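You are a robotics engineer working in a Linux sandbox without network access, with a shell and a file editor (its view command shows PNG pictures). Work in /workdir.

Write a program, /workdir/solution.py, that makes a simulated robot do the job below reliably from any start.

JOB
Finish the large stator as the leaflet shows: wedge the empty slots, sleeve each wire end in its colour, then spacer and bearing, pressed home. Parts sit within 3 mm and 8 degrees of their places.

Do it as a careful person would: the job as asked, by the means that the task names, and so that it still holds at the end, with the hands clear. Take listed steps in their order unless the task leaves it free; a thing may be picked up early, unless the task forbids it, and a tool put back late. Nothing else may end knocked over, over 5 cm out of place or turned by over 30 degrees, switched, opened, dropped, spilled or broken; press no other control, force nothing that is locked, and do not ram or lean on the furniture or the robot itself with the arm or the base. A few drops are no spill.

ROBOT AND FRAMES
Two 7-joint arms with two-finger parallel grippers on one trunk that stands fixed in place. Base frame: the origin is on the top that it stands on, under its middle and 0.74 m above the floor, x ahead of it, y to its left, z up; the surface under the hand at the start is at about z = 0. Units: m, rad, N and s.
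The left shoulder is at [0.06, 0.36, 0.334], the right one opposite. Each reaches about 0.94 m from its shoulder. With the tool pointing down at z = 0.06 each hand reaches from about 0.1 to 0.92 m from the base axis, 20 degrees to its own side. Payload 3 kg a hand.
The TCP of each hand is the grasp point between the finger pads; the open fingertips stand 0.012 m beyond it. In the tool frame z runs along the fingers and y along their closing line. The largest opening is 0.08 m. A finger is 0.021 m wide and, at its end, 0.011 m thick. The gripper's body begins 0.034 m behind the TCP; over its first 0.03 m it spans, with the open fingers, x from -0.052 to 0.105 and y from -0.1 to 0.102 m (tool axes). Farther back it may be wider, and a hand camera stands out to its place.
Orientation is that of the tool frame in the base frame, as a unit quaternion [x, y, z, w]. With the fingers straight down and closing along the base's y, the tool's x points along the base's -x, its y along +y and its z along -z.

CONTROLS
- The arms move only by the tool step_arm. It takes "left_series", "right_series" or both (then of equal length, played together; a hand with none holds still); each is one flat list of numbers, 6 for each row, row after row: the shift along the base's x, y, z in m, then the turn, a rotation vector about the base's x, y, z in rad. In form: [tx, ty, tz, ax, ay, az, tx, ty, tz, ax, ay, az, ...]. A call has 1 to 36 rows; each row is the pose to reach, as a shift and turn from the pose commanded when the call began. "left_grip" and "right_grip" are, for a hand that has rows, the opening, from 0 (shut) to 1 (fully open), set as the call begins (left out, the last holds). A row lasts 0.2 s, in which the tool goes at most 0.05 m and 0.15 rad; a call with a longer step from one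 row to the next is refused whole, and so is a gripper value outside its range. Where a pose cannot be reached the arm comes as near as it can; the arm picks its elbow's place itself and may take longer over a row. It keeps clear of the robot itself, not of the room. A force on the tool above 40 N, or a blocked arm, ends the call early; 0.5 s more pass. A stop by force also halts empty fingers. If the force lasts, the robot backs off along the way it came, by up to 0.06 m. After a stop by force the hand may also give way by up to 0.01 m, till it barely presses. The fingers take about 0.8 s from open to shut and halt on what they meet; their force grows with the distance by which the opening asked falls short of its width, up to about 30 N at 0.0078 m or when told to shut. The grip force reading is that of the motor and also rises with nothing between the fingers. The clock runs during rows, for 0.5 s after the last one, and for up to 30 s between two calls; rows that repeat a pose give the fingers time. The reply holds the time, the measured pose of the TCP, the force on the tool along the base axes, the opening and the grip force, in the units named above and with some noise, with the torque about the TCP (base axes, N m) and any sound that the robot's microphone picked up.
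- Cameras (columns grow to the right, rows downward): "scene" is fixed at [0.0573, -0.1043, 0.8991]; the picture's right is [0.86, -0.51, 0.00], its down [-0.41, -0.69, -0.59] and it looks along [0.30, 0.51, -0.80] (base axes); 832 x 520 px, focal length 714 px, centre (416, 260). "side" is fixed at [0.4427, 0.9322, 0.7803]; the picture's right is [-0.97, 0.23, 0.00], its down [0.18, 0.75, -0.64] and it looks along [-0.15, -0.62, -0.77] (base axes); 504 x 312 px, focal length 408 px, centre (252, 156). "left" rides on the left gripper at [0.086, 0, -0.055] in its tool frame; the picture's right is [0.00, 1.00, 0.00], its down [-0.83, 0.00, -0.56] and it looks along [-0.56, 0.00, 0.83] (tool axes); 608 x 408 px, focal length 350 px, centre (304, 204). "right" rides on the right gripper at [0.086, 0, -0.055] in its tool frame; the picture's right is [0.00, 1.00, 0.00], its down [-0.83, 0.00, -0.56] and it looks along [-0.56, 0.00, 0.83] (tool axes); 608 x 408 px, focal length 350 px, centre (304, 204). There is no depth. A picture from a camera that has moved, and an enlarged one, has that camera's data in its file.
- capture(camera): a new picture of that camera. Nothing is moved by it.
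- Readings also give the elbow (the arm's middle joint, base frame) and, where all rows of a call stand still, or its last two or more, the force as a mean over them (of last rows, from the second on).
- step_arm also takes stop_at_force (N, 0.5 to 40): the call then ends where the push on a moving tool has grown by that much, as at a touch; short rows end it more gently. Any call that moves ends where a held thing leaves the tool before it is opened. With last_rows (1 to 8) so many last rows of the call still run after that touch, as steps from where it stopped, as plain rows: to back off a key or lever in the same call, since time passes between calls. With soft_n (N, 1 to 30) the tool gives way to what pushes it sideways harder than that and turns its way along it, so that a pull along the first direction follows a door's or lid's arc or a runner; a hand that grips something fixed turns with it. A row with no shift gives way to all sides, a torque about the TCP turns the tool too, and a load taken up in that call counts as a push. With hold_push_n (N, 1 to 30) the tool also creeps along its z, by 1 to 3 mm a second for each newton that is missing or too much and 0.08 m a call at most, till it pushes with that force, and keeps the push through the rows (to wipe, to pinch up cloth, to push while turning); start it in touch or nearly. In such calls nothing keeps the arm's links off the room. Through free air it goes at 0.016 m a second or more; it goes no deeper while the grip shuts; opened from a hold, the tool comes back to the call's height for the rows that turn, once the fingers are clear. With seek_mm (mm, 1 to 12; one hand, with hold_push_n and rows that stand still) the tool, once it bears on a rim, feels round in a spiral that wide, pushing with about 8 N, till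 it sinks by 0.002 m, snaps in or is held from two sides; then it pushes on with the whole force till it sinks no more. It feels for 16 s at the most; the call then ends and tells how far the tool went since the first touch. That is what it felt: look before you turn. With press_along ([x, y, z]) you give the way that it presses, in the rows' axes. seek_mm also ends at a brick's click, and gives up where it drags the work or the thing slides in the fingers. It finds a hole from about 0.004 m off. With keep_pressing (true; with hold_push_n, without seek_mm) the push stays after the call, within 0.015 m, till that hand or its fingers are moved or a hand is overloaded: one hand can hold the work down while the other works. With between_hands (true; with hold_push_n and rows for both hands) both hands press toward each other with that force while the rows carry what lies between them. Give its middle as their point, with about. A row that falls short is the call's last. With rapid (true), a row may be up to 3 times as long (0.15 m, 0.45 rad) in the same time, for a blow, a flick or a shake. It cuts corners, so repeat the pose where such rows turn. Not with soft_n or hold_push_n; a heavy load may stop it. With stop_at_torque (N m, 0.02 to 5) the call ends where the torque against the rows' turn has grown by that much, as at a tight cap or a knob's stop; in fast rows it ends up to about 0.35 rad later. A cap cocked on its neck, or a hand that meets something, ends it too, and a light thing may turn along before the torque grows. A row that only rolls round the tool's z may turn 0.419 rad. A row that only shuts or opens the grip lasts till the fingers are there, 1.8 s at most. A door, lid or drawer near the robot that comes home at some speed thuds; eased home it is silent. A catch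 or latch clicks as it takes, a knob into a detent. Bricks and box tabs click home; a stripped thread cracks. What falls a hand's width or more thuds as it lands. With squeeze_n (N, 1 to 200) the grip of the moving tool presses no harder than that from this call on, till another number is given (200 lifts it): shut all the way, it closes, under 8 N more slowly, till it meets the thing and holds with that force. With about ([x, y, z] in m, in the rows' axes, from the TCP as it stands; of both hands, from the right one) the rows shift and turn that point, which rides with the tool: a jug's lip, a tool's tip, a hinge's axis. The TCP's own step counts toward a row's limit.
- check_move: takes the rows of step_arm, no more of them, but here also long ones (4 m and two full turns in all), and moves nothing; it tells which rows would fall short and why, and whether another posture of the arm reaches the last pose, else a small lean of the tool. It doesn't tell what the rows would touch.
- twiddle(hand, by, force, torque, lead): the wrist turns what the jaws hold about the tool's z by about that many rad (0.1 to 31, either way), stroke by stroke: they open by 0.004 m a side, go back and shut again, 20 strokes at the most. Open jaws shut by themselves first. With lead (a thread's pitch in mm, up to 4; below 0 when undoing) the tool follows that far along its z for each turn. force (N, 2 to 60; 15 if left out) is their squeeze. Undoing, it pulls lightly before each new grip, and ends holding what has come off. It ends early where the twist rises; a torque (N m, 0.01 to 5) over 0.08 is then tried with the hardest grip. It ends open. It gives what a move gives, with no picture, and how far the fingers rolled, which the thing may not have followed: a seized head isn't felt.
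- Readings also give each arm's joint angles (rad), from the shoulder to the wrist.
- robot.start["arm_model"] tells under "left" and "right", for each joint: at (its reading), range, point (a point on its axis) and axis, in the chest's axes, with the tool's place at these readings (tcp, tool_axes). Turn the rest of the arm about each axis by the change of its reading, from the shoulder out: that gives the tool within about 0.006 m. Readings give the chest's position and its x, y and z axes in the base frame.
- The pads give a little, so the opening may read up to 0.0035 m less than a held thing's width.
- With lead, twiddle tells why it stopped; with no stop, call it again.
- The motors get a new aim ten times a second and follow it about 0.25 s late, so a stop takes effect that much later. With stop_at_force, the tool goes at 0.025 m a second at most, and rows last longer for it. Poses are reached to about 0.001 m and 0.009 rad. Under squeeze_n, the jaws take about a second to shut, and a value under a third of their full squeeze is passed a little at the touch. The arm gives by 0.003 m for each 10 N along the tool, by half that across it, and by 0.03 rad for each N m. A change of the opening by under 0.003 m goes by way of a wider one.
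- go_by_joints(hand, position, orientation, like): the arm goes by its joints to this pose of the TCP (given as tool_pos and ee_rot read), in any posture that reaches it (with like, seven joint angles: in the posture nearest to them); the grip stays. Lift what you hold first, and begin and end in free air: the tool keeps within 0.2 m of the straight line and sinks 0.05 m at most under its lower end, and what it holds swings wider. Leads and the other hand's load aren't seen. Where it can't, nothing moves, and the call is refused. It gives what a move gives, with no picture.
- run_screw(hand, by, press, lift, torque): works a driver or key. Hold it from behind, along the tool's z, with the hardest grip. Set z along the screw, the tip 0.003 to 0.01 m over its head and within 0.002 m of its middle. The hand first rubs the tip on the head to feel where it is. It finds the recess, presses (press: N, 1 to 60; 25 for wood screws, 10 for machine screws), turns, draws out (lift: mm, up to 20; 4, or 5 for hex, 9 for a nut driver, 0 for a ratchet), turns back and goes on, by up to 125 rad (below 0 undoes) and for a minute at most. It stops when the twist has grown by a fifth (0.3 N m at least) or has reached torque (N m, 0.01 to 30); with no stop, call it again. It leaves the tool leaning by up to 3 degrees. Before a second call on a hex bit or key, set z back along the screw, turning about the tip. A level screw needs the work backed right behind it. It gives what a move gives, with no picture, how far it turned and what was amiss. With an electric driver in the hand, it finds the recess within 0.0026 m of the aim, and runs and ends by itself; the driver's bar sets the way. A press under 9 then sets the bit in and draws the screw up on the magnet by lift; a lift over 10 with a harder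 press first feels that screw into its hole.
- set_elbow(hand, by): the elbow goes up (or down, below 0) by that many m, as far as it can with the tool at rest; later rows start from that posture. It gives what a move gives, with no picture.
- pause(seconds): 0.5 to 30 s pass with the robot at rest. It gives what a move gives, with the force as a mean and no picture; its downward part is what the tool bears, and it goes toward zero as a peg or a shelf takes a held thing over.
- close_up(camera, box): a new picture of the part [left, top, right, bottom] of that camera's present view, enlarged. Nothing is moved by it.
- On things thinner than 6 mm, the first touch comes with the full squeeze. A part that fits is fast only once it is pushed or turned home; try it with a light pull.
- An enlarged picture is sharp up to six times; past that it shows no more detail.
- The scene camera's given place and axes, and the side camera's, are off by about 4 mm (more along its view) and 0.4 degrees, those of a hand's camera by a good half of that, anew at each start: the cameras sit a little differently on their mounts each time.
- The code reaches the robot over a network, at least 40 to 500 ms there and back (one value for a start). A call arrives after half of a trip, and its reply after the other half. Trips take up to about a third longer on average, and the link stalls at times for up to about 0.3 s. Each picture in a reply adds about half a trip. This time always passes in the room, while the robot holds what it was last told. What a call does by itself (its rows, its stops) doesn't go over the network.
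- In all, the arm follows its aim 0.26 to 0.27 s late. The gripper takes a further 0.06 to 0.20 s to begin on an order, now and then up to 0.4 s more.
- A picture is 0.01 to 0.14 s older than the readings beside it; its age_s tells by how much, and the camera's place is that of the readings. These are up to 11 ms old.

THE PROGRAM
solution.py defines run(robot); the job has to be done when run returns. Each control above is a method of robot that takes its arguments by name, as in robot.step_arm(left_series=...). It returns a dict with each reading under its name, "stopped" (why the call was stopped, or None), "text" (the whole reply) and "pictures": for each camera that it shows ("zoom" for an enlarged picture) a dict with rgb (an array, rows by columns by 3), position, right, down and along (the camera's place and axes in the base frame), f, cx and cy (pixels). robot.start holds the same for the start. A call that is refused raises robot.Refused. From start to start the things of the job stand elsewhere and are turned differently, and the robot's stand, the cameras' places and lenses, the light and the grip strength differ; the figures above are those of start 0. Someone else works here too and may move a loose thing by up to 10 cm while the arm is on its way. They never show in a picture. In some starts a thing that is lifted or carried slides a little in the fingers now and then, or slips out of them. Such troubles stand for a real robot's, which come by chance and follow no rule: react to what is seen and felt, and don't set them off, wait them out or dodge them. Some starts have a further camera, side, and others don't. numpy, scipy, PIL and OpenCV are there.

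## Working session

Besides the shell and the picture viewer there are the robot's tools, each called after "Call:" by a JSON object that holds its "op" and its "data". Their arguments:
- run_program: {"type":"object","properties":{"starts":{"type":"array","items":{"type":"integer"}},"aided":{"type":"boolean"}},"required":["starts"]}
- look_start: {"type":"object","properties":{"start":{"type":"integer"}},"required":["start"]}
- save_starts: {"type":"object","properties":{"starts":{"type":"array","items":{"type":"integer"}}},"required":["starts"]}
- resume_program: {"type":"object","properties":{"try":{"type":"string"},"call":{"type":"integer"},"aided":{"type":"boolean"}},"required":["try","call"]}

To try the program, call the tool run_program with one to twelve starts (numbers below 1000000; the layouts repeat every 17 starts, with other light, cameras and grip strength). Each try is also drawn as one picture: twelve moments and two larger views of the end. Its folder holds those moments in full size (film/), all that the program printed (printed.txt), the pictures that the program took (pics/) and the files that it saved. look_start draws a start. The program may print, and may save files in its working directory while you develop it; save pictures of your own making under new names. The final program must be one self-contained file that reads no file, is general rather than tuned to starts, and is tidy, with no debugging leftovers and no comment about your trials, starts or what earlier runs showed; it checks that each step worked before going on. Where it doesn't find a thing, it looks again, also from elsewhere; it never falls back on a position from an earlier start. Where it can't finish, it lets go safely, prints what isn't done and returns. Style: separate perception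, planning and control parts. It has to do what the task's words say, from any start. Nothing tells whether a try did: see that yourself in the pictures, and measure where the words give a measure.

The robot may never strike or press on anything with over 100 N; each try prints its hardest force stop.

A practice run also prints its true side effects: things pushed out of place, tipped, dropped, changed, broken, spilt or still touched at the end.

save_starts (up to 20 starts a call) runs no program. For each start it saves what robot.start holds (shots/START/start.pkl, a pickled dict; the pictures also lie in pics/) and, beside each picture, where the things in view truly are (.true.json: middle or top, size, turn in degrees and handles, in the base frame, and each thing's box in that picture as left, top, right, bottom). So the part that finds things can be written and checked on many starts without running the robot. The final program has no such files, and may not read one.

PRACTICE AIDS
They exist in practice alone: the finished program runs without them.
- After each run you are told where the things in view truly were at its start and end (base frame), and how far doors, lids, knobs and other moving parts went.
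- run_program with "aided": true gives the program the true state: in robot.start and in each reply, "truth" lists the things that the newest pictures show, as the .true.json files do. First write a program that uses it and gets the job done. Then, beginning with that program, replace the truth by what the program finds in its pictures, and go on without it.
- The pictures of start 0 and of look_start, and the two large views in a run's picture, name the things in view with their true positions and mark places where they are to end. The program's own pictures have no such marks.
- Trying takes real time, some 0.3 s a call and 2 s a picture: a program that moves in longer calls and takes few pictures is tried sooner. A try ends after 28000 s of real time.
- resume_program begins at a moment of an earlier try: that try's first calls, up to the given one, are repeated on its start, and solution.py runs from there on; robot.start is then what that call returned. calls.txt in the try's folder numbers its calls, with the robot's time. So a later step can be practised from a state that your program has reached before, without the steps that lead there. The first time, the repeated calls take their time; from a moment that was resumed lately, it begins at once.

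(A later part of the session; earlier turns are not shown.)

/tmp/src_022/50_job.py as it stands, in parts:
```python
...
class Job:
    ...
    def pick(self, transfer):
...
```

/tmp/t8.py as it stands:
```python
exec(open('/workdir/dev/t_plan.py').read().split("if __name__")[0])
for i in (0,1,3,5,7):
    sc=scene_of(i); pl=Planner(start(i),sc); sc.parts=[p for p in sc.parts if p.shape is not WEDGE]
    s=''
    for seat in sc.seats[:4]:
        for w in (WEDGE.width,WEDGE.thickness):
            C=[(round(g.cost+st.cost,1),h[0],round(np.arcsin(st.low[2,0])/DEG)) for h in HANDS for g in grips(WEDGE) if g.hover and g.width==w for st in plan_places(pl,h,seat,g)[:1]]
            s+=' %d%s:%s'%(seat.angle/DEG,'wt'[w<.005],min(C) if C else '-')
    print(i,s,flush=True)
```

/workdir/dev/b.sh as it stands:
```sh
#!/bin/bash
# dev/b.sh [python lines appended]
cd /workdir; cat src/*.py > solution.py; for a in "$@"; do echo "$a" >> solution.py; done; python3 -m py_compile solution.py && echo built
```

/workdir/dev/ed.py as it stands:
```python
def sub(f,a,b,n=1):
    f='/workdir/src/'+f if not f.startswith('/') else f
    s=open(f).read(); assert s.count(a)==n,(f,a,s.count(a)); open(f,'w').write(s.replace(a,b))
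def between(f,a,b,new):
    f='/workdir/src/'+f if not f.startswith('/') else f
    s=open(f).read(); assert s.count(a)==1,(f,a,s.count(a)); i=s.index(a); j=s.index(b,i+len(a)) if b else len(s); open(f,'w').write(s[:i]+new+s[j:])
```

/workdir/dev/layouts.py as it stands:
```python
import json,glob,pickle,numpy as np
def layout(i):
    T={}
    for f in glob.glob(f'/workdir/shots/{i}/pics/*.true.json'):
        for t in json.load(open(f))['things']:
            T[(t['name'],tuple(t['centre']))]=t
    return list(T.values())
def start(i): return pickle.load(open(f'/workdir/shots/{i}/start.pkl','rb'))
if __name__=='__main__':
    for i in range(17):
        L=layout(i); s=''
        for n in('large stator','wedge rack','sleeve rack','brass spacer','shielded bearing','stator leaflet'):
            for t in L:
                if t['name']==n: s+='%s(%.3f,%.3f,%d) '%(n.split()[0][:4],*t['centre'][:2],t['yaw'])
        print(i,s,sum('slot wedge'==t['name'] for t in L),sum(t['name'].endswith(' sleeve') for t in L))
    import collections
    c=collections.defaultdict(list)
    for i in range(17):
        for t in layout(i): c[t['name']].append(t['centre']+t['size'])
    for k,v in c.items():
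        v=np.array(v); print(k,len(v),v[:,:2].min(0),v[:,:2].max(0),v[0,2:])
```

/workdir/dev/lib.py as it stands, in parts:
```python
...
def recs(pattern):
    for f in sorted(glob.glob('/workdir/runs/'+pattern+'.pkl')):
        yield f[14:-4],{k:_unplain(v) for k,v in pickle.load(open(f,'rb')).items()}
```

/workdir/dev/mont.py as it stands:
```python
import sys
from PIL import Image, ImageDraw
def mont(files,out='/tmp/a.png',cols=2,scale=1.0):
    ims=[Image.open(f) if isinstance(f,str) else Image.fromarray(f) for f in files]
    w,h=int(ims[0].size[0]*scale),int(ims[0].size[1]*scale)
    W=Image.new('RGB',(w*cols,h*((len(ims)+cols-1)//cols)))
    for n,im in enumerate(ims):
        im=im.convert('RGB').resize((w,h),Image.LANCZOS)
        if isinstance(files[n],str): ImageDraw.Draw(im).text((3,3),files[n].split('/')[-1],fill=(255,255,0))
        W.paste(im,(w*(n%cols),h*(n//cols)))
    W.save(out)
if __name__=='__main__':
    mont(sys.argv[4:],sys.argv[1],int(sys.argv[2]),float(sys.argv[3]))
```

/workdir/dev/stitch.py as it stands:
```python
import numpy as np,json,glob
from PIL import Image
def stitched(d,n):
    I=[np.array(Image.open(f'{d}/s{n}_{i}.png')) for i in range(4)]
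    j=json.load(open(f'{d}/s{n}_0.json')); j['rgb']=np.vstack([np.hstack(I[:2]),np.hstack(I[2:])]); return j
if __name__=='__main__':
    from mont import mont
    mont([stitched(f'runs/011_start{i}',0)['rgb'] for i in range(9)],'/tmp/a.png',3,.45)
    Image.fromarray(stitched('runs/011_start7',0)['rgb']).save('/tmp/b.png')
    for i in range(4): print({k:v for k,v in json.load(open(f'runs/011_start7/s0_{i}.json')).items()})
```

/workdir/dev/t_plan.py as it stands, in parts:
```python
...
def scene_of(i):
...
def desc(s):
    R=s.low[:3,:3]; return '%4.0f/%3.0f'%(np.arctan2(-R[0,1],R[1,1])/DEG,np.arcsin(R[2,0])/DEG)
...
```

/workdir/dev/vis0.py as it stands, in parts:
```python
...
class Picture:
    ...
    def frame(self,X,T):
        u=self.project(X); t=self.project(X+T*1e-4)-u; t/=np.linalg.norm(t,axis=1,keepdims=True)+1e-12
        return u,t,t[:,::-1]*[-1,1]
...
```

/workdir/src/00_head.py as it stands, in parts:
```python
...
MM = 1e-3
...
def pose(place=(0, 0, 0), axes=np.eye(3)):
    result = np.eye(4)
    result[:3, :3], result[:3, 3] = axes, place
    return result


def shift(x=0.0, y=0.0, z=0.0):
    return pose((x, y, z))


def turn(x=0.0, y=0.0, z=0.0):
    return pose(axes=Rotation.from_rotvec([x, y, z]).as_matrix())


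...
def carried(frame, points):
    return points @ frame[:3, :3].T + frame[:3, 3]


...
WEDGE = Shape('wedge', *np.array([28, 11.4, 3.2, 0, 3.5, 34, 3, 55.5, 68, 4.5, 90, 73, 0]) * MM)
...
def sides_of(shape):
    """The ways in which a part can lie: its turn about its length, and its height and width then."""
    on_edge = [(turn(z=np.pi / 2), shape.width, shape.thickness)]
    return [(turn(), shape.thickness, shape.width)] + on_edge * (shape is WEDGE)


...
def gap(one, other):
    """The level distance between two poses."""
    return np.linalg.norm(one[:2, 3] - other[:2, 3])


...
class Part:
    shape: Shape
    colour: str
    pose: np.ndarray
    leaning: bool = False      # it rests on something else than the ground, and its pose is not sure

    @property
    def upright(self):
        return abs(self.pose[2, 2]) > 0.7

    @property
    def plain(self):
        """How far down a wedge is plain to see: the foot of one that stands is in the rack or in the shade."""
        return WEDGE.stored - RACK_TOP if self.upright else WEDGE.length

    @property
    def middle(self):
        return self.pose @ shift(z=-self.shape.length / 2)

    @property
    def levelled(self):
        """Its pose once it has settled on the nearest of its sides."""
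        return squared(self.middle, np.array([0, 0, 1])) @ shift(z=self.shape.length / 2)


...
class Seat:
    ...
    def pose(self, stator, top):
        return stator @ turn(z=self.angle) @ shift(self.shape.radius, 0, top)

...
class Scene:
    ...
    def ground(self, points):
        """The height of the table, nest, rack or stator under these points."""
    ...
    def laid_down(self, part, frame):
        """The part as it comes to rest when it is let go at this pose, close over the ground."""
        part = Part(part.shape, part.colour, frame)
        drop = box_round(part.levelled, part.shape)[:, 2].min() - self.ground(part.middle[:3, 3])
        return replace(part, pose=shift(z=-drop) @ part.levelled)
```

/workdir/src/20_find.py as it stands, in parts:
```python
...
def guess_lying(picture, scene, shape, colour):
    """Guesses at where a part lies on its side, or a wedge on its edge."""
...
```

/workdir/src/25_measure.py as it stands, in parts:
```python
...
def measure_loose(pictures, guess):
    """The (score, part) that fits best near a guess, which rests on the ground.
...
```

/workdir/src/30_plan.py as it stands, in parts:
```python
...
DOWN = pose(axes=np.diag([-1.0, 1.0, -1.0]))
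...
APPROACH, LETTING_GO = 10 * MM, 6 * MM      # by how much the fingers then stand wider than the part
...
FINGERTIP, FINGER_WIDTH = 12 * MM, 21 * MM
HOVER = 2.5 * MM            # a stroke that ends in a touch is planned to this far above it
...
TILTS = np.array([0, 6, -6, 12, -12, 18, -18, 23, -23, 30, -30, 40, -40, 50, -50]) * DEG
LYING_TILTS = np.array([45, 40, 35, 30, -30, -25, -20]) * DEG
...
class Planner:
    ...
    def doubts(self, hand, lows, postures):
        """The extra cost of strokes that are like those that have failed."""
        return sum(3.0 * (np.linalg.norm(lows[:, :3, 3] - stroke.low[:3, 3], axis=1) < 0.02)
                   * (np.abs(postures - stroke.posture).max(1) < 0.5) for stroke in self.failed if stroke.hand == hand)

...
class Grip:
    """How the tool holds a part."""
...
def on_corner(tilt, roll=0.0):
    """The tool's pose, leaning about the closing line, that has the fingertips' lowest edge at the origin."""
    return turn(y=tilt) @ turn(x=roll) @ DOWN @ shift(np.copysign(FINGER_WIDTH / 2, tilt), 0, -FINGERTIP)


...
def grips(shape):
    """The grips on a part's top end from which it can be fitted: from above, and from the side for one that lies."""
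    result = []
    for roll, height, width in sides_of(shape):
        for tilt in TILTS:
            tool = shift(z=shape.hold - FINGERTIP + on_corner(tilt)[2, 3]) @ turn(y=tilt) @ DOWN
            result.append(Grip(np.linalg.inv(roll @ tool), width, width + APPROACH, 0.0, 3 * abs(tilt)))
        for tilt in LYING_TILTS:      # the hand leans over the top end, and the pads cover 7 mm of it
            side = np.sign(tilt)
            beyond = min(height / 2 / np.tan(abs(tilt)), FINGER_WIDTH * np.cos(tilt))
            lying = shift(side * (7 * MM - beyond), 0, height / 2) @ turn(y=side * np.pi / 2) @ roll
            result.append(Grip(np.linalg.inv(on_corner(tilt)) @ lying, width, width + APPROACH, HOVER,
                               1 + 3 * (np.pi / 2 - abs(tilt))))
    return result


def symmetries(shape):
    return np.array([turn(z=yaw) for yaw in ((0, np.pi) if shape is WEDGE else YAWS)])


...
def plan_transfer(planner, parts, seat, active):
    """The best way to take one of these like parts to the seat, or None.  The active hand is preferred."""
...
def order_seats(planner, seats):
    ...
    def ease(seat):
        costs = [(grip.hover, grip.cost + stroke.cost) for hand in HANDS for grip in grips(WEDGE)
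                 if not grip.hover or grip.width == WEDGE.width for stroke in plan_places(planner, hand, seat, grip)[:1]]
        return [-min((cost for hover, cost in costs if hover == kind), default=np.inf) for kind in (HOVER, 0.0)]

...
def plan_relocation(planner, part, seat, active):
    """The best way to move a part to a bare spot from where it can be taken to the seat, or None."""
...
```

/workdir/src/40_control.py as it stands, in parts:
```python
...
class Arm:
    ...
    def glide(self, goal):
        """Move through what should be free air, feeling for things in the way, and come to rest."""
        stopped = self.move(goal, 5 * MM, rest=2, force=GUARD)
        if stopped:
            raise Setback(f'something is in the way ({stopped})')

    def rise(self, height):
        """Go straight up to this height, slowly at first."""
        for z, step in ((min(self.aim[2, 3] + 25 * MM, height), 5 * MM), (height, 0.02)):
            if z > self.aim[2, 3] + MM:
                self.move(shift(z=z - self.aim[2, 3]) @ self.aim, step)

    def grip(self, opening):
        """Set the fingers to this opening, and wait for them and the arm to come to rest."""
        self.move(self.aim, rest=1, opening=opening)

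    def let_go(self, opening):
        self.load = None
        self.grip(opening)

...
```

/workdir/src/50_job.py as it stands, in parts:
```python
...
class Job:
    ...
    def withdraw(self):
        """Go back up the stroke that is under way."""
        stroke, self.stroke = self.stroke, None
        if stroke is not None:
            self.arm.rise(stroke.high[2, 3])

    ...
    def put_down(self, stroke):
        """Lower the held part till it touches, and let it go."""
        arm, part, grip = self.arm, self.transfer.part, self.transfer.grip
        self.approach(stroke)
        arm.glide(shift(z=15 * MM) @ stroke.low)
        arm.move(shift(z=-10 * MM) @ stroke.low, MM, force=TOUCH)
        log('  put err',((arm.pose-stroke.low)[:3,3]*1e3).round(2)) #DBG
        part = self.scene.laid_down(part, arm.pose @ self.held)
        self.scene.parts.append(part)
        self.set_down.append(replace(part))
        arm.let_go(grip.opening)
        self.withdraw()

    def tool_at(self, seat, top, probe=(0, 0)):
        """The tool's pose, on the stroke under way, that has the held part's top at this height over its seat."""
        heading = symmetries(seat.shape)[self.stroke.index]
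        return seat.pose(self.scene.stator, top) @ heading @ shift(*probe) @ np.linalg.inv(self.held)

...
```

```bash
cd /workdir; sed -i "s/'wt'\[w<.005\]/'wt'[int(w<.005)]/" /tmp/t8.py; python3 /tmp/t8.py > /tmp/p0.txt 2>&1 &
cat > /tmp/t9.py <<'E'
exec(open('/workdir/dev/lib.py').read())
for n,r in list(recs('033_start0/r015_search'))+list(recs('033_start0/r020_search')):
    p,sc=r['picture'],r['scene']; c=np.array([.52,.608,.006]); print(carried(np.linalg.inv(sc.leaflet),c),[t['centre'] for t in r['truth'] if 'slot wedge' in t['name']])
    G=[g for g in guess_lying(p,sc,WEDGE,'white')]
    print([(g.middle[:3,3].round(3)) for g in G])
    for g in G:
        if gap(g.middle,pose(c))<.02: s,q=measure_loose([p],g); print(s,q.middle[:3,3],q.pose[:3,:3].round(2))
E
python3 /tmp/t9.py | sed 's/array//g; s/  */ /g'; wait; cat /tmp/p0.txt
```

```text
[-0.023 0.242 0.006] [[0.52, 0.608, 0.006], [0.4, 0.581, 0.02], [0.386, 0.543, 0.02], [0.372, 0.505, 0.02]]
[([0.343, 0.419, 0.076]), ([0.38 , 0.317, 0.076]), ([0.341, 0.317, 0.076]), ([0.326, 0.325, 0.076]), ([0.34 , 0.446, 0.002]), ([0.296, 0.403, 0.002]), ([0.402, 0.332, 0.076]), ([0.309, 0.423, 0.008]), ([0.378, 0.445, 0.002]), ([0.411, 0.346, 0.076]), ([0.325, 0.408, 0.076]), ([0.314, 0.394, 0.076]), ([0.367, 0.33 , 0.08 ]), ([0.52 , 0.604, 0.006]), ([0.351, 0.331, 0.08 ]), ([0.36 , 0.401, 0.08 ]), ([0.397, 0.369, 0.08 ]), ([0.326, 0.359, 0.08 ]), ([0.395, 0.353, 0.08 ]), ([0.379, 0.396, 0.08 ]), ([0.422, 0.25 , 0.006]), ([0.294, 0.367, 0.006]), ([0.378, 0.316, 0.08 ]), ([0.401, 0.292, 0.006])]
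0.5408001158381537 [0.52 0.608 0.006] [[ 0.67 0. -0.75]
 [-0.75 -0. -0.67]
 [ 0. 1. 0. ]]
[-0.023 0.242 0.006] [[0.52, 0.608, 0.006], [0.4, 0.581, 0.02], [0.386, 0.543, 0.02], [0.372, 0.505, 0.02]]
[([0.291, 0.333, 0.002]), ([0.405, 0.512, 0.002]), ([0.341, 0.423, 0.076]), ([0.338, 0.286, 0.002]), ([0.373, 0.287, 0.002]), ([0.38 , 0.423, 0.076]), ([0.394, 0.415, 0.076]), ([0.412, 0.392, 0.076]), ([0.399, 0.304, 0.008]), ([0.361, 0.356, 0.076]), ([0.322, 0.412, 0.076]), ([0.379, 0.321, 0.076]), ([0.519, 0.606, 0.006]), ([0.326, 0.369, 0.08 ]), ([0.396, 0.375, 0.08 ]), ([0.344, 0.323, 0.08 ]), ([0.321, 0.337, 0.08 ]), ([0.342, 0.374, 0.08 ]), ([0.378, 0.426, 0.08 ]), ([0.366, 0.34 , 0.08 ]), ([0.345, 0.426, 0.08 ]), ([0.376, 0.323, 0.08 ]), ([0.309, 0.358, 0.08 ]), ([0.362, 0.356, 0.08 ])]
0.7746421226722761 [0.522 0.608 0.006] [[ 0.72 0. -0.69]
 [-0.69 0. -0.72]
 [ 0. 1. 0. ]]
0  180w:- 180t:- 0w:- 0t:- 90w:(3.6, 'l', -45) 90t:- 270w:(3.9, 'r', -45) 270t:-
1  180w:- 180t:- 0w:- 0t:- 90w:(3.5, 'l', -45) 90t:- 270w:(3.6, 'r', -45) 270t:-
3  180w:(6.5, 'r', 60) 180t:- 0w:- 0t:- 90w:(4.0, 'r', -45) 90t:- 270w:(3.8, 'l', -45) 270t:-
5  180w:(6.3, 'r', 60) 180t:- 0w:- 0t:- 90w:(5.6, 'l', -50) 90t:- 270w:(4.2, 'l', -45) 270t:-
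7  180w:(7.5, 'r', 65) 180t:- 0w:- 0t:- 90w:- 90t:- 270w:(3.9, 'l', -45) 270t:-
```

```bash
cd /workdir; cat > /tmp/e8.py <<'E'
exec(open('/workdir/dev/ed.py').read())
sub('30_plan.py',"beyond = min(height / 2 / np.tan(abs(tilt)),","beyond = min((height - shape.thickness / 2) / np.tan(abs(tilt)),")
E
python3 /tmp/e8.py; python3 /tmp/t8.py
```

```text
0  180w:- 180t:- 0w:- 0t:- 90w:(3.6, 'l', -45) 90t:- 270w:(3.9, 'r', -45) 270t:-
1  180w:- 180t:- 0w:- 0t:- 90w:(3.5, 'l', -45) 90t:- 270w:(3.6, 'r', -45) 270t:-
3  180w:(6.5, 'r', 60) 180t:- 0w:- 0t:- 90w:(4.0, 'r', -45) 90t:- 270w:(3.8, 'l', -45) 270t:-
5  180w:(6.3, 'r', 60) 180t:- 0w:- 0t:- 90w:(5.6, 'l', -50) 90t:- 270w:(4.2, 'l', -45) 270t:-
7  180w:(7.5, 'r', 65) 180t:- 0w:- 0t:- 90w:- 90t:- 270w:(3.9, 'l', -45) 270t:-
```

```bash
cd /workdir; cat > /tmp/e9.py <<'E'
exec(open('/workdir/dev/ed.py').read())
between('30_plan.py',"    result = []\n    for roll, height, width in sides_of(shape):","def symmetries(",'''    result = []
    for tilt in TILTS:
        tool = shift(z=shape.hold - FINGERTIP + on_corner(tilt)[2, 3]) @ turn(y=tilt) @ DOWN
        result += [Grip(np.linalg.inv(roll @ tool), width, width + APPROACH, 0.0, 3 * abs(tilt))
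                   for roll, _, width in sides_of(shape)]
    for tilt in LYING_TILTS:      # the hand leans over the top end, and the pads cover 7 mm of it
        side, height = np.sign(tilt), shape.thickness / 2
        beyond = min(height / np.tan(abs(tilt)), FINGER_WIDTH * np.cos(tilt))
        lying = shift(side * (7 * MM - beyond), 0, height) @ turn(y=side * np.pi / 2)
        result.append(Grip(np.linalg.inv(on_corner(tilt)) @ lying, shape.width, shape.width + APPROACH, HOVER,
                           1 + 3 * (np.pi / 2 - abs(tilt))))
    return result


''')
sub('30_plan.py',"""                 if not grip.hover or grip.width == WEDGE.width for stroke in""","""                 for stroke in""")
sub('00_head.py','''    @property
    def plain(self):''','''    @property
    def on_edge(self):
        return self.shape is WEDGE and abs(self.pose[2, 1]) > 0.7

    @property
    def plain(self):''')
sub('00_head.py','''        """The part as it comes to rest when it is let go at this pose, close over the ground."""
        part = Part(part.shape, part.colour, frame)
''','''        """The part as it comes to rest when it is let go at this pose.  A wedge on its edge is tipped over along its x."""
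        part = Part(part.shape, part.colour, frame)
        if part.on_edge:
            part.pose = frame @ shift(WEDGE.width / 2 + WEDGE.thickness / 2) @ turn(z=np.pi / 2)
''')
between('50_job.py',"        part = self.scene.laid_down(part, arm.pose @ self.held)\n","    def tool_at(",'''        frame = arm.pose @ self.held
        self.scene.parts.append(self.scene.laid_down(part, frame))
        self.set_down.append(self.scene.laid_down(part, frame))
        arm.let_go(grip.opening)
        if replace(part, pose=frame).on_edge:
            arm.rise(arm.aim[2, 3] + 5 * MM)
            arm.glide(shift(*14 * MM * frame[:2, 0]) @ arm.aim)
        self.withdraw()

''')
sub('50_job.py','"""Lower the held part till it touches, and let it go."""','"""Lower the held part till it touches, and let it go.  A wedge can be fitted only once it lies flat."""')
E
python3 /tmp/e9.py; dev/b.sh; python3 - <<'E'
exec(open('/workdir/dev/t_plan.py').read().split("if __name__")[0])
sc=scene_of(0); pl=Planner(start(0),sc); sc.parts=[p for p in sc.parts if p.shape is not WEDGE]
p=Part(WEDGE,'white',shift(.30,.56)@turn(z=.7)@shift(.014,0,.0057)@turn(y=np.pi/2)@turn(z=np.pi/2)); sc.parts.append(p); print(p.on_edge,p.upright)
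t=time.time(); print(plan_transfer(pl,[p],sc.seats[2],'left')); r=plan_relocation(pl,p,sc.seats[2],'left'); print(r.cost,r.grip.width,desc(r.pick),r.pick.low[:3,3],r.place.low[:3,3],time.time()-t)
E
```

```text
built
True False
None
4.820476165942216 0.0032   41/ 22 [0.298 0.558 0.016] [0.309 0.618 0.019] 27.654666662216187
```

Call:
{"op": "run_program", "data": {"starts": [28,29,30,31,32,33,35,37,41,44], "aided": true}}

```text
start 28: the program ran to its end; ended at 814 s after 391 calls; force stops 1, the hardest at 40 N; side effects: none; picture: runs/035_start28/film.png
truly, at the start (base frame, m): red sleeve middle [0.186, -0.079, 0.03], turned -60.0 degrees; yellow sleeve middle [0.227, -0.148, 0.03], turned -60.0 degrees; blue sleeve middle [0.166, -0.044, 0.03], turned -60.0 degrees; black sleeve middle [0.206, -0.113, 0.03], turned -60.0 degrees; slot wedge middle [0.283, 0.373, 0.02], turned -78.0 degrees; slot wedge middle [0.292, 0.334, 0.02], turned -78.0 degrees; slot wedge middle [0.3, 0.295, 0.02], turned -78.0 degrees; slot wedge middle [0.309, 0.256, 0.02], turned -78.0 degrees; brass spacer middle [0.371, 0.291, 0.006], turned 90.0 degrees; shielded bearing middle [0.294, -0.034, 0.005], turned 100.0 degrees; stator leaflet middle [0.578, 0.045, 0.133], turned -86.0 degrees; folded blue shorts middle [0.28, 0.633, 0.024], turned -89.0 degrees; folded grey shorts middle [0.274, 0.625, 0.008], turned -91.0 degrees; large stator middle [0.31, 0.12, 0.061], turned -90.0 degrees; wedge rack middle [0.296, 0.315, 0.008], turned -78.0 degrees; sleeve rack middle [0.196, -0.096, 0.014], turned -60.0 degrees
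truly, at the end (base frame, m): red sleeve middle [0.284, 0.145, 0.094], turned 105.0 degrees; yellow sleeve middle [0.285, 0.095, 0.094], turned -66.0 degrees; blue sleeve middle [0.336, 0.095, 0.094], turned -16.0 degrees; black sleeve middle [0.336, 0.145, 0.094], turned 14.0 degrees; slot wedge middle [0.31, 0.064, 0.059], turned -86.0 degrees; slot wedge middle [0.311, 0.176, 0.059], turned 90.0 degrees; slot wedge middle [0.366, 0.12, 0.059], turned -1.0 degrees; slot wedge middle [0.254, 0.12, 0.059], turned -180.0 degrees; brass spacer middle [0.31, 0.12, 0.083], turned 11.0 degrees; shielded bearing middle [0.31, 0.12, 0.094], turned 140.0 degrees
wedge at 270 degrees: the part slipped out of the fingers
The stator is finished.

start 29: the program ran to its end; ended at 716 s after 365 calls; force stops 0; side effects: none; picture: runs/035_start29/film.png
truly, at the start (base frame, m): red sleeve middle [0.299, 0.273, 0.03], turned -75.0 degrees; yellow sleeve middle [0.32, 0.195, 0.03], turned -75.0 degrees; blue sleeve middle [0.289, 0.311, 0.03], turned -75.0 degrees; black sleeve middle [0.31, 0.234, 0.03], turned -75.0 degrees; slot wedge middle [0.175, 0.663, 0.02], turned -66.0 degrees; slot wedge middle [0.192, 0.627, 0.02], turned -66.0 degrees; slot wedge middle [0.208, 0.59, 0.02], turned -66.0 degrees; slot wedge middle [0.225, 0.554, 0.02], turned -66.0 degrees; brass spacer middle [0.455, 0.516, 0.006], turned -2.0 degrees; shielded bearing middle [0.223, 0.456, 0.005], turned 8.0 degrees; wedge rack middle [0.2, 0.609, 0.008], turned -66.0 degrees; upper motor cover middle [0.415, 0.045, 0.021], turned -70.0 degrees; cover screw middle [0.505, -0.135, 0.041], turned -90.0 degrees; ceiling fan motor leaflet middle [0.637, -0.18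, 0.133], turned -90.0 degrees; yellow screwdriver middle [0.505, -0.232, 0.083], turned -90.0 degrees; cover screw middle [0.505, -0.165, 0.041], turned -90.0 degrees
truly, at the end (base frame, m): red sleeve middle [0.335, 0.495, 0.094], turned -65.0 degrees; yellow sleeve middle [0.335, 0.444, 0.094], turned -26.0 degrees; blue sleeve middle [0.386, 0.445, 0.094], turned -46.0 degrees; black sleeve middle [0.385, 0.495, 0.094], turned -26.0 degrees; slot wedge middle [0.304, 0.47, 0.059], turned 180.0 degrees; slot wedge middle [0.415, 0.47, 0.059], turned -180.0 degrees; slot wedge middle [0.36, 0.525, 0.059], turned -90.0 degrees; slot wedge middle [0.36, 0.414, 0.059], turned 93.0 degrees; brass spacer middle [0.36, 0.47, 0.083], turned 1.0 degrees; shielded bearing middle [0.36, 0.47, 0.094], turned 70.0 degrees; yellow screwdriver middle [0.505, -0.232, 0.083], turned -90.0 degrees; wound stator middle [0.45, -0.39, 0.061], turned -90.0 degrees; folded blue shorts middle [0.33, 0.983, 0.024], turned -89.0 degrees
steel bearing: there is no clear way for the arm
The stator is finished.

start 30: the program ran to its end; ended at 597 s after 319 calls; force stops 0; side effects: none; picture: runs/035_start30/film.png
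truly, at the start (base frame, m): red sleeve middle [0.326, -0.039, 0.03], turned -123.0 degrees; yellow sleeve middle [0.283, -0.106, 0.03], turned -123.0 degrees; blue sleeve middle [0.348, -0.005, 0.03], turned -123.0 degrees; black sleeve middle [0.305, -0.072, 0.03], turned -123.0 degrees; slot wedge middle [0.346, 0.387, 0.02], turned -117.0 degrees; slot wedge middle [0.328, 0.352, 0.02], turned -117.0 degrees; slot wedge middle [0.31, 0.316, 0.02], turned -117.0 degrees; slot wedge middle [0.292, 0.28, 0.02], turned -117.0 degrees; brass spacer middle [0.407, 0.345, 0.006], turned -153.0 degrees; shielded bearing middle [0.475, -0.103, 0.005], turned 177.0 degrees; stator leaflet middle [0.556, 0.184, 0.133], turned -94.0 degrees; wedge rack middle [0.319, 0.334, 0.008], turned -117.0 degrees; folded blue shorts middle [0.28, 0.633, 0.024], turned -89.0 degrees; folded grey shorts middle [0.274, 0.624, 0.008], turned -91.0 degrees; large stator middle [0.31, 0.12, 0.061], turned -90.0 degrees
truly, at the end (base frame, m): red sleeve middle [0.284, 0.145, 0.094], turned -105.0 degrees; yellow sleeve middle [0.285, 0.094, 0.094], turned -105.0 degrees; blue sleeve middle [0.335, 0.094, 0.094], turned -107.0 degrees; black sleeve middle [0.336, 0.145, 0.094], turned -114.0 degrees; slot wedge middle [0.365, 0.12, 0.059], turned 177.0 degrees; slot wedge middle [0.254, 0.12, 0.059], turned -180.0 degrees; slot wedge middle [0.31, 0.065, 0.059], turned -90.0 degrees; slot wedge middle [0.31, 0.176, 0.059], turned -90.0 degrees; brass spacer middle [0.31, 0.12, 0.083], turned -163.0 degrees; shielded bearing middle [0.31, 0.12, 0.094], turned -114.0 degrees; yellow screwdriver middle [0.455, -0.582, 0.083], turned -90.0 degrees
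The stator is finished.

start 31: the program ran to its end; ended at 586 s after 301 calls; force stops 0; side effects: none; picture: runs/035_start31/film.png
truly, at the start (base frame, m): red sleeve middle [0.313, 0.205, 0.03], turned -72.0 degrees; yellow sleeve middle [0.338, 0.129, 0.03], turned -72.0 degrees; blue sleeve middle [0.301, 0.243, 0.03], turned -72.0 degrees; black sleeve middle [0.325, 0.167, 0.03], turned -72.0 degrees; slot wedge middle [0.373, 0.613, 0.02], turned -94.0 degrees; slot wedge middle [0.37, 0.573, 0.02], turned -94.0 degrees; slot wedge middle [0.368, 0.533, 0.02], turned -94.0 degrees; slot wedge middle [0.365, 0.493, 0.02], turned -94.0 degrees; brass spacer middle [0.216, 0.558, 0.006], turned 85.0 degrees; shielded bearing middle [0.199, 0.058, 0.005], turned 64.0 degrees; large stator middle [0.36, 0.37, 0.061], turned -90.0 degrees; stator leaflet middle [0.553, 0.339, 0.133], turned -85.0 degrees; upper motor cover middle [0.415, -0.055, 0.021], turned -70.0 degrees; wedge rack middle [0.369, 0.553, 0.008], turned -94.0 degrees; sleeve rack middle [0.319, 0.186, 0.014], turned -72.0 degrees; ceiling fan motor leaflet middle [0.637, -0.28, 0.133], turned -90.0 degrees
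truly, at the end (base frame, m): red sleeve middle [0.335, 0.396, 0.094], turned -46.0 degrees; yellow sleeve middle [0.334, 0.344, 0.094], turned -34.0 degrees; blue sleeve middle [0.386, 0.345, 0.094], turned -45.0 degrees; black sleeve middle [0.385, 0.395, 0.094], turned -25.0 degrees; slot wedge middle [0.305, 0.37, 0.059], turned -180.0 degrees; slot wedge middle [0.36, 0.314, 0.059], turned -90.0 degrees; slot wedge middle [0.36, 0.425, 0.059], turned -90.0 degrees; slot wedge middle [0.416, 0.37, 0.059], turned 0.0 degrees; brass spacer middle [0.36, 0.37, 0.083], turned 32.0 degrees; shielded bearing middle [0.36, 0.37, 0.094], turned 124.0 degrees; yellow screwdriver middle [0.505, -0.332, 0.083], turned -90.0 degrees; folded blue shorts middle [0.33, 0.883, 0.024], turned -89.0 degrees; folded grey shorts middle [0.324, 0.875, 0.008], turned -91.0 degrees; cover screw middle [0.505, -0.295, 0.041], turned -90.0 degrees
The stator is finished.

start 32: the program ran to its end; ended at 852 s after 382 calls; force stops 0; side effects: none; picture: runs/035_start32/film.png
truly, at the start (base frame, m): red sleeve middle [0.205, 0.033, 0.03], turned -114.0 degrees; yellow sleeve middle [0.172, -0.039, 0.03], turned -114.0 degrees; blue sleeve middle [0.222, 0.07, 0.03], turned -114.0 degrees; black sleeve middle [0.189, -0.003, 0.03], turned -114.0 degrees; slot wedge middle [0.312, 0.385, 0.02], turned -117.0 degrees; slot wedge middle [0.294, 0.349, 0.02], turned -117.0 degrees; slot wedge middle [0.276, 0.314, 0.02], turned -117.0 degrees; slot wedge middle [0.258, 0.278, 0.02], turned -117.0 degrees; brass spacer middle [0.384, 0.294, 0.006], turned -140.0 degrees; shielded bearing middle [0.296, 0.042, 0.005], turned -40.0 degrees; stator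 leaflet middle [0.566, 0.158, 0.133], turned -81.0 degrees; folded blue shorts middle [0.33, 0.683, 0.024], turned -89.0 degrees; folded grey shorts middle [0.324, 0.675, 0.008], turned -91.0 degrees; large stator middle [0.36, 0.17, 0.061], turned -90.0 degrees; wedge rack middle [0.285, 0.332, 0.008], turned -117.0 degrees
truly, at the end (base frame, m): red sleeve middle [0.335, 0.195, 0.094], turned -125.0 degrees; yellow sleeve middle [0.335, 0.145, 0.094], turned -127.0 degrees; blue sleeve middle [0.386, 0.144, 0.094], turned -127.0 degrees; black sleeve middle [0.386, 0.196, 0.094], turned -125.0 degrees; slot wedge middle [0.416, 0.17, 0.059], turned -180.0 degrees; slot wedge middle [0.36, 0.225, 0.059], turned 89.0 degrees; slot wedge middle [0.36, 0.115, 0.059], turned -89.0 degrees; slot wedge middle [0.304, 0.17, 0.059], turned 180.0 degrees; brass spacer middle [0.36, 0.17, 0.083], turned -71.0 degrees; shielded bearing middle [0.36, 0.17, 0.094], turned -50.0 degrees; yellow screwdriver middle [0.505, -0.532, 0.083], turned -90.0 degrees; cover screw middle [0.505, -0.435, 0.041], turned -90.0 degrees; folded blue shorts middle [0.33, 0.683, 0.024], turned -89.0 degrees
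brass spacer: the fingers met something
The stator is finished.

start 33: the program ran to its end; ended at 627 s after 320 calls; force stops 0; side effects: none; picture: runs/035_start33/film.png
truly, at the start (base frame, m): red sleeve middle [0.259, -0.067, 0.03], turned -56.0 degrees; yellow sleeve middle [0.304, -0.134, 0.03], turned -56.0 degrees; blue sleeve middle [0.237, -0.034, 0.03], turned -56.0 degrees; black sleeve middle [0.281, -0.1, 0.03], turned -56.0 degrees; slot wedge middle [0.204, 0.275, 0.02], turned -98.0 degrees; slot wedge middle [0.199, 0.236, 0.02], turned -98.0 degrees; slot wedge middle [0.193, 0.196, 0.02], turned -98.0 degrees; slot wedge middle [0.188, 0.156, 0.02], turned -98.0 degrees; brass spacer middle [0.326, 0.283, 0.006], turned -143.0 degrees; shielded bearing middle [0.206, 0.077, 0.005], turned -38.0 degrees; stator leaflet middle [0.497, 0.101, 0.133], turned -90.0 degrees; large stator middle [0.31, 0.12, 0.061], turned -90.0 degrees; folded blue shorts middle [0.28, 0.633, 0.024], turned -89.0 degrees; folded grey shorts middle [0.274, 0.625, 0.008], turned -91.0 degrees; sleeve rack middle [0.27, -0.084, 0.014], turned -56.0 degrees; wedge rack middle [0.196, 0.216, 0.008], turned -98.0 degrees
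truly, at the end (base frame, m): red sleeve middle [0.285, 0.146, 0.094], turned -45.0 degrees; yellow sleeve middle [0.285, 0.094, 0.094], turned -35.0 degrees; blue sleeve middle [0.336, 0.094, 0.094], turned -65.0 degrees; black sleeve middle [0.336, 0.146, 0.094], turned -45.0 degrees; slot wedge middle [0.31, 0.064, 0.059], turned -90.0 degrees; slot wedge middle [0.31, 0.176, 0.059], turned -90.0 degrees; slot wedge middle [0.365, 0.12, 0.059], turned 0.0 degrees; slot wedge middle [0.254, 0.12, 0.059], turned 0.0 degrees; brass spacer middle [0.31, 0.12, 0.083], turned -103.0 degrees; shielded bearing middle [0.31, 0.12, 0.094], turned -47.0 degrees
The stator is finished.

start 35: the program ran to its end; ended at 622 s after 343 calls; force stops 0; side effects: none; picture: runs/035_start35/film.png
truly, at the start (base frame, m): red sleeve middle [0.43, 0.293, 0.03], turned -106.0 degrees; yellow sleeve middle [0.408, 0.216, 0.03], turned -106.0 degrees; blue sleeve middle [0.442, 0.331, 0.03], turned -106.0 degrees; black sleeve middle [0.419, 0.254, 0.03], turned -106.0 degrees; slot wedge middle [0.154, 0.647, 0.02], turned -56.0 degrees; slot wedge middle [0.176, 0.613, 0.02], turned -56.0 degrees; slot wedge middle [0.198, 0.58, 0.02], turned -56.0 degrees; slot wedge middle [0.22, 0.547, 0.02], turned -56.0 degrees; brass spacer middle [0.419, 0.579, 0.006], turned -38.0 degrees; shielded bearing middle [0.267, 0.333, 0.005], turned 28.0 degrees; ceiling fan motor leaflet middle [0.637, -0.18, 0.133], turned -90.0 degrees; upper motor cover middle [0.415, 0.045, 0.021], turned -70.0 degrees; yellow screwdriver middle [0.505, -0.232, 0.083], turned -90.0 degrees; wedge rack middle [0.187, 0.597, 0.008], turned -56.0 degrees; stator leaflet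 middle [0.598, 0.408, 0.133], turned -88.0 degrees; sleeve rack middle [0.425, 0.273, 0.014], turned -106.0 degrees
truly, at the end (base frame, m): red sleeve middle [0.334, 0.496, 0.094], turned -134.0 degrees; yellow sleeve middle [0.334, 0.444, 0.094], turned -64.0 degrees; blue sleeve middle [0.385, 0.444, 0.094], turned -96.0 degrees; black sleeve middle [0.385, 0.495, 0.094], turned -55.0 degrees; slot wedge middle [0.304, 0.47, 0.059], turned 180.0 degrees; slot wedge middle [0.415, 0.47, 0.059], turned 0.0 degrees; slot wedge middle [0.36, 0.526, 0.059], turned -89.0 degrees; slot wedge middle [0.36, 0.414, 0.059], turned 87.0 degrees; brass spacer middle [0.36, 0.47, 0.083], turned -76.0 degrees; shielded bearing middle [0.36, 0.47, 0.094], turned 79.0 degrees; yellow screwdriver middle [0.505, -0.232, 0.083], turned -90.0 degrees; wound stator middle [0.45, -0.39, 0.061], turned -90.0 degrees; folded blue shorts middle [0.33, 0.983, 0.024], turned -89.0 degrees
brass spacer: the part is not where it was seen
The stator is finished.

start 37: the program ran to its end; ended at 669 s after 352 calls; force stops 1, the hardest at 40 N; side effects: none; picture: runs/035_start37/film.png
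truly, at the start (base frame, m): red sleeve middle [0.155, 0.009, 0.03], turned -55.0 degrees; yellow sleeve middle [0.2, -0.056, 0.03], turned -55.0 degrees; blue sleeve middle [0.132, 0.042, 0.03], turned -55.0 degrees; black sleeve middle [0.178, -0.024, 0.03], turned -55.0 degrees; slot wedge middle [0.187, 0.283, 0.02], turned -86.0 degrees; slot wedge middle [0.19, 0.243, 0.02], turned -86.0 degrees; slot wedge middle [0.193, 0.203, 0.02], turned -86.0 degrees; slot wedge middle [0.196, 0.163, 0.02], turned -86.0 degrees; brass spacer middle [0.396, 0.227, 0.006], turned -20.0 degrees; shielded bearing middle [0.344, -0.072, 0.005], turned -5.0 degrees; stator leaflet middle [0.579, 0.084, 0.133], turned -88.0 degrees; large stator middle [0.31, 0.12, 0.061], turned -90.0 degrees; folded blue shorts middle [0.28, 0.633, 0.024], turned -89.0 degrees
truly, at the end (base frame, m): red sleeve middle [0.285, 0.145, 0.094], turned -105.0 degrees; yellow sleeve middle [0.285, 0.094, 0.094], turned -85.0 degrees; blue sleeve middle [0.336, 0.094, 0.094], turned -116.0 degrees; black sleeve middle [0.336, 0.146, 0.094], turned -55.0 degrees; slot wedge middle [0.31, 0.065, 0.059], turned -90.0 degrees; slot wedge middle [0.31, 0.176, 0.059], turned 90.0 degrees; slot wedge middle [0.366, 0.12, 0.059], turned -180.0 degrees; slot wedge middle [0.254, 0.12, 0.059], turned 0.0 degrees; brass spacer middle [0.31, 0.12, 0.083], turned -30.0 degrees; shielded bearing middle [0.31, 0.12, 0.094], turned 16.0 degrees
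steel bearing: the part is not where it was seen
The stator is finished.

start 41: the program ran to its end; ended at 830 s after 396 calls; force stops 0; side effects: none; picture: runs/035_start41/film.png
truly, at the start (base frame, m): red sleeve middle [0.141, 0.064, 0.03], turned -55.0 degrees; yellow sleeve middle [0.187, -0.001, 0.03], turned -55.0 degrees; blue sleeve middle [0.118, 0.097, 0.03], turned -55.0 degrees; black sleeve middle [0.164, 0.031, 0.03], turned -55.0 degrees; slot wedge middle [0.272, 0.431, 0.02], turned -82.0 degrees; slot wedge middle [0.277, 0.392, 0.02], turned -82.0 degrees; slot wedge middle [0.283, 0.352, 0.02], turned -82.0 degrees; slot wedge middle [0.288, 0.312, 0.02], turned -82.0 degrees; brass spacer middle [0.126, 0.256, 0.006], turned -32.0 degrees; shielded bearing middle [0.347, 0.344, 0.005], turned 73.0 degrees; stator leaflet middle [0.524, 0.142, 0.133], turned -88.0 degrees; wedge rack middle [0.28, 0.372, 0.008], turned -82.0 degrees; large stator middle [0.31, 0.17, 0.061], turned -90.0 degrees; folded blue shorts middle [0.28, 0.683, 0.024], turned -89.0 degrees; folded grey shorts middle [0.274, 0.674, 0.008], turned -91.0 degrees
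truly, at the end (base frame, m): red sleeve middle [0.285, 0.195, 0.094], turned -107.0 degrees; yellow sleeve middle [0.284, 0.145, 0.094], turned -75.0 degrees; blue sleeve middle [0.336, 0.144, 0.094], turned -115.0 degrees; black sleeve middle [0.336, 0.195, 0.094], turned -115.0 degrees; slot wedge middle [0.31, 0.115, 0.059], turned -90.0 degrees; slot wedge middle [0.255, 0.17, 0.059], turned -180.0 degrees; slot wedge middle [0.31, 0.226, 0.059], turned -86.0 degrees; slot wedge middle [0.366, 0.17, 0.059], turned 180.0 degrees; brass spacer middle [0.31, 0.17, 0.083], turned 70.0 degrees; shielded bearing middle [0.31, 0.17, 0.094], turned 83.0 degrees; cover screw middle [0.455, -0.435, 0.041], turned -90.0 degrees; folded blue shorts middle [0.28, 0.683, 0.024], turned -89.0 degrees; ceiling fan motor leaflet middle [0.587, -0.48, 0.133], turned -90.0 degrees
brass spacer: the place is out of reach
The stator is finished.

start 44: the program ran to its end; ended at 796 s after 352 calls; force stops 0; side effects: none; picture: runs/035_start44/film.png
truly, at the start (base frame, m): red sleeve middle [0.308, 0.016, 0.03], turned -85.0 degrees; yellow sleeve middle [0.314, -0.063, 0.03], turned -85.0 degrees; blue sleeve middle [0.304, 0.056, 0.03], turned -85.0 degrees; black sleeve middle [0.311, -0.023, 0.03], turned -85.0 degrees; slot wedge middle [0.392, 0.429, 0.02], turned -114.0 degrees; slot wedge middle [0.376, 0.393, 0.02], turned -114.0 degrees; slot wedge middle [0.359, 0.356, 0.02], turned -114.0 degrees; slot wedge middle [0.343, 0.32, 0.02], turned -114.0 degrees; brass spacer middle [0.19, 0.264, 0.006], turned -52.0 degrees; shielded bearing middle [0.172, 0.186, 0.005], turned -36.0 degrees; stator leaflet middle [0.632, 0.167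, 0.133], turned -86.0 degrees; wedge rack middle [0.368, 0.375, 0.008], turned -114.0 degrees; large stator middle [0.36, 0.17, 0.061], turned -90.0 degrees; folded blue shorts middle [0.33, 0.683, 0.024], turned -89.0 degrees; folded grey shorts middle [0.324, 0.675, 0.008], turned -91.0 degrees; sleeve rack middle [0.309, -0.003, 0.014], turned -85.0 degrees
truly, at the end (base frame, m): red sleeve middle [0.335, 0.196, 0.094], turned -66.0 degrees; yellow sleeve middle [0.335, 0.145, 0.094], turned -65.0 degrees; blue sleeve middle [0.385, 0.145, 0.094], turned -75.0 degrees; black sleeve middle [0.386, 0.196, 0.094], turned -85.0 degrees; slot wedge middle [0.416, 0.17, 0.059], turned 180.0 degrees; slot wedge middle [0.304, 0.17, 0.059], turned -180.0 degrees; slot wedge middle [0.36, 0.225, 0.059], turned -88.0 degrees; slot wedge middle [0.36, 0.114, 0.059], turned 92.0 degrees; brass spacer middle [0.36, 0.17, 0.083], turned -103.0 degrees; shielded bearing middle [0.36, 0.17, 0.094], turned -65.0 degrees; yellow screwdriver middle [0.505, -0.532, 0.083], turned -90.0 degrees; cover screw middle [0.505, -0.435, 0.041], turned -90.0 degrees; folded blue shorts middle [0.33, 0.683, 0.024], turned -89.0 degrees
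brass spacer: the part slipped out of the fingers
The stator is finished.
```

```bash
cd /workdir; cp -r src old/src_035; grep -H -E "STOP|refused|other posture|no route|short|SETBACK|RELOC" runs/035*/log.txt | sed 's/runs.035_start//; s/.log.txt//; s/  */ /g; s/\[ /[/g; s/ \]/]/g; s/the commanded pose is now the measured one//' | cut -c1-260
```

```text
28: STOP stopped (right hand): the held thing left the tool;  [0.314 0.136 0.174] [0.31 0.065 0.18]
28:SETBACK wedge at 270 degrees the part slipped out of the fingers t 276.1 tcp [0.314 0.136 0.174] w 0.0001
28:RELOCATE wedge at 270 degrees left 11.03 tilt 36 36 w 28 side t 357.4
28: refused [-1.178 0.443 0.984 2.84 -2.112 -0.288 -2.749] [-1.105 0.182 0.725 2.615 -1.737 0.085 -2.442]
28: other posture [-1.424 0.269 1.038 2.623 -1.761 0.182 -2.47] [-1.105 0.182 0.725 2.615 -1.737 0.085 -2.442]
28: STOP stopped in row 9 (left hand): the force on the tool passed its limit at 40 N (the readings are from after the stop);  [0.31 0.12 0.111] [0.31 0.12 0.102]
29:RELOCATE brass spacer left 3.62 tilt 11 11 w 22 t 410.6
29: no route left [0.639, 0.524, -1.239, 2.806, -2.279, -0.463, 1.541] [-0.309, -0.318, -0.018, 2.823, -0.097, 0.838, -0.251]
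29:SETBACK steel bearing there is no clear way for the arm t 549.3 tcp [0.223 0.456 0.067] w 0.0306
29: STOP out of reach [0.222 0.456 0.131] [0.223 0.456 0.18]
29: refused [0.447 -0.099 -1.159 2.763 -2.182 -0.545 2.046] [0.454 -0.2 -0.133 2.73 0.262 0.704 0.989]
29: refused [0.447 -0.099 -1.159 2.763 -2.182 -0.545 2.046] [0.45 -0.149 -0.646 2.746 -0.96 0.08 1.518]
30: other posture [0.679 0.002 -0.243 2.66 0.522 0.66 1.121] [0.464 0.003 -0.03 2.655 0.519 0.667 1.119]
30: other posture [0.456 0.003 -0.019 2.66 0.525 0.661 1.121] [0.679 0.002 -0.243 2.66 0.522 0.66 1.121]
32:RELOCATE brass spacer right 2.32 tilt 11 11 w 22 t 482.7
32:SETBACK brass spacer the fingers met something t 520.0 tcp [0.384 0.299 0.025] w 0.0314
32:RELOCATE brass spacer left 3.27 tilt 14 14 w 22 t 571.8
32: other posture [0.967 0.007 0.171 2.623 -0.194 0.229 -3.341] [1.257 0.007 -0.119 2.626 -0.195 0.223 -3.345]
32: other posture [0.963 0.054 0.183 2.447 -0.014 0.642 -2.098] [1.147 0.053 -0. 2.447 0. 0.642 -2.11]
33: other posture [1.117 0.023 0.159 2.175 -0.007 0.942 1.63] [1.274 0.024 -0. 2.175 0. 0.942 1.623]
35:SETBACK brass spacer the part is not where it was seen t 424.6 tcp [0.417 0.58 0.067] w 0.0319
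37:SETBACK steel bearing the part is not where it was seen t 520.3 tcp [0.344 -0.069 0.065] w 0.0424
37: STOP stopped in row 10 (left hand): the force on the tool passed its limit at 40 N (the readings are from after the stop);  [0.31 0.12 0.111] [0.31 0.12 0.102]
41: refused [0.805 0.78 0.433 1.285 -0.344 0.62 -2.681] [1.735 0.169 -0.588 2.417 1.283 0.301 1.547]
41:RELOCATE brass spacer right 7.72 tilt -31 -31 w 22 t 477.0
41: short [0.126 0.253 0.18] [0.126 0.252 0.02] [1.082 0.333 0.4 2.197 0.792 0.291 -1.428] right hand would fall short: row 6 (row 6: the arm would meet the robot's body; short by 0.012 m and 0.0 rad; another posture of the arm reaches the last pose)
41:SETBACK brass spacer the place is out of reach t 497.0 tcp [0.126 0.253 0.18] w 0.0318
41:RELOCATE brass spacer right 10.07 tilt -30 -30 w 22 t 540.8
41: other posture [0.623 0.056 0.253 2.391 -0.113 1.218 -3.25] [0.849 0.055 0.029 2.392 -0.106 1.217 -3.257]
41: other posture [0.775 0.012 0.304 2.501 -0.005 0.628 0.386] [1.078 0.013 -0. 2.5 0. 0.629 0.38]
44: other posture [0.78 -0.009 0.215 2.527 -0.002 0.627 -0.496] [0.991 -0.01 0. 2.529 -0. 0.623 -0.498]
44: STOP stopped (right hand): the held thing left the tool;  [0.191 0.263 0.18] [0.36 0.17 0.18]
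44:SETBACK brass spacer the part slipped out of the fingers t 539.4 tcp [0.191 0.263 0.18] w 0.0001
```

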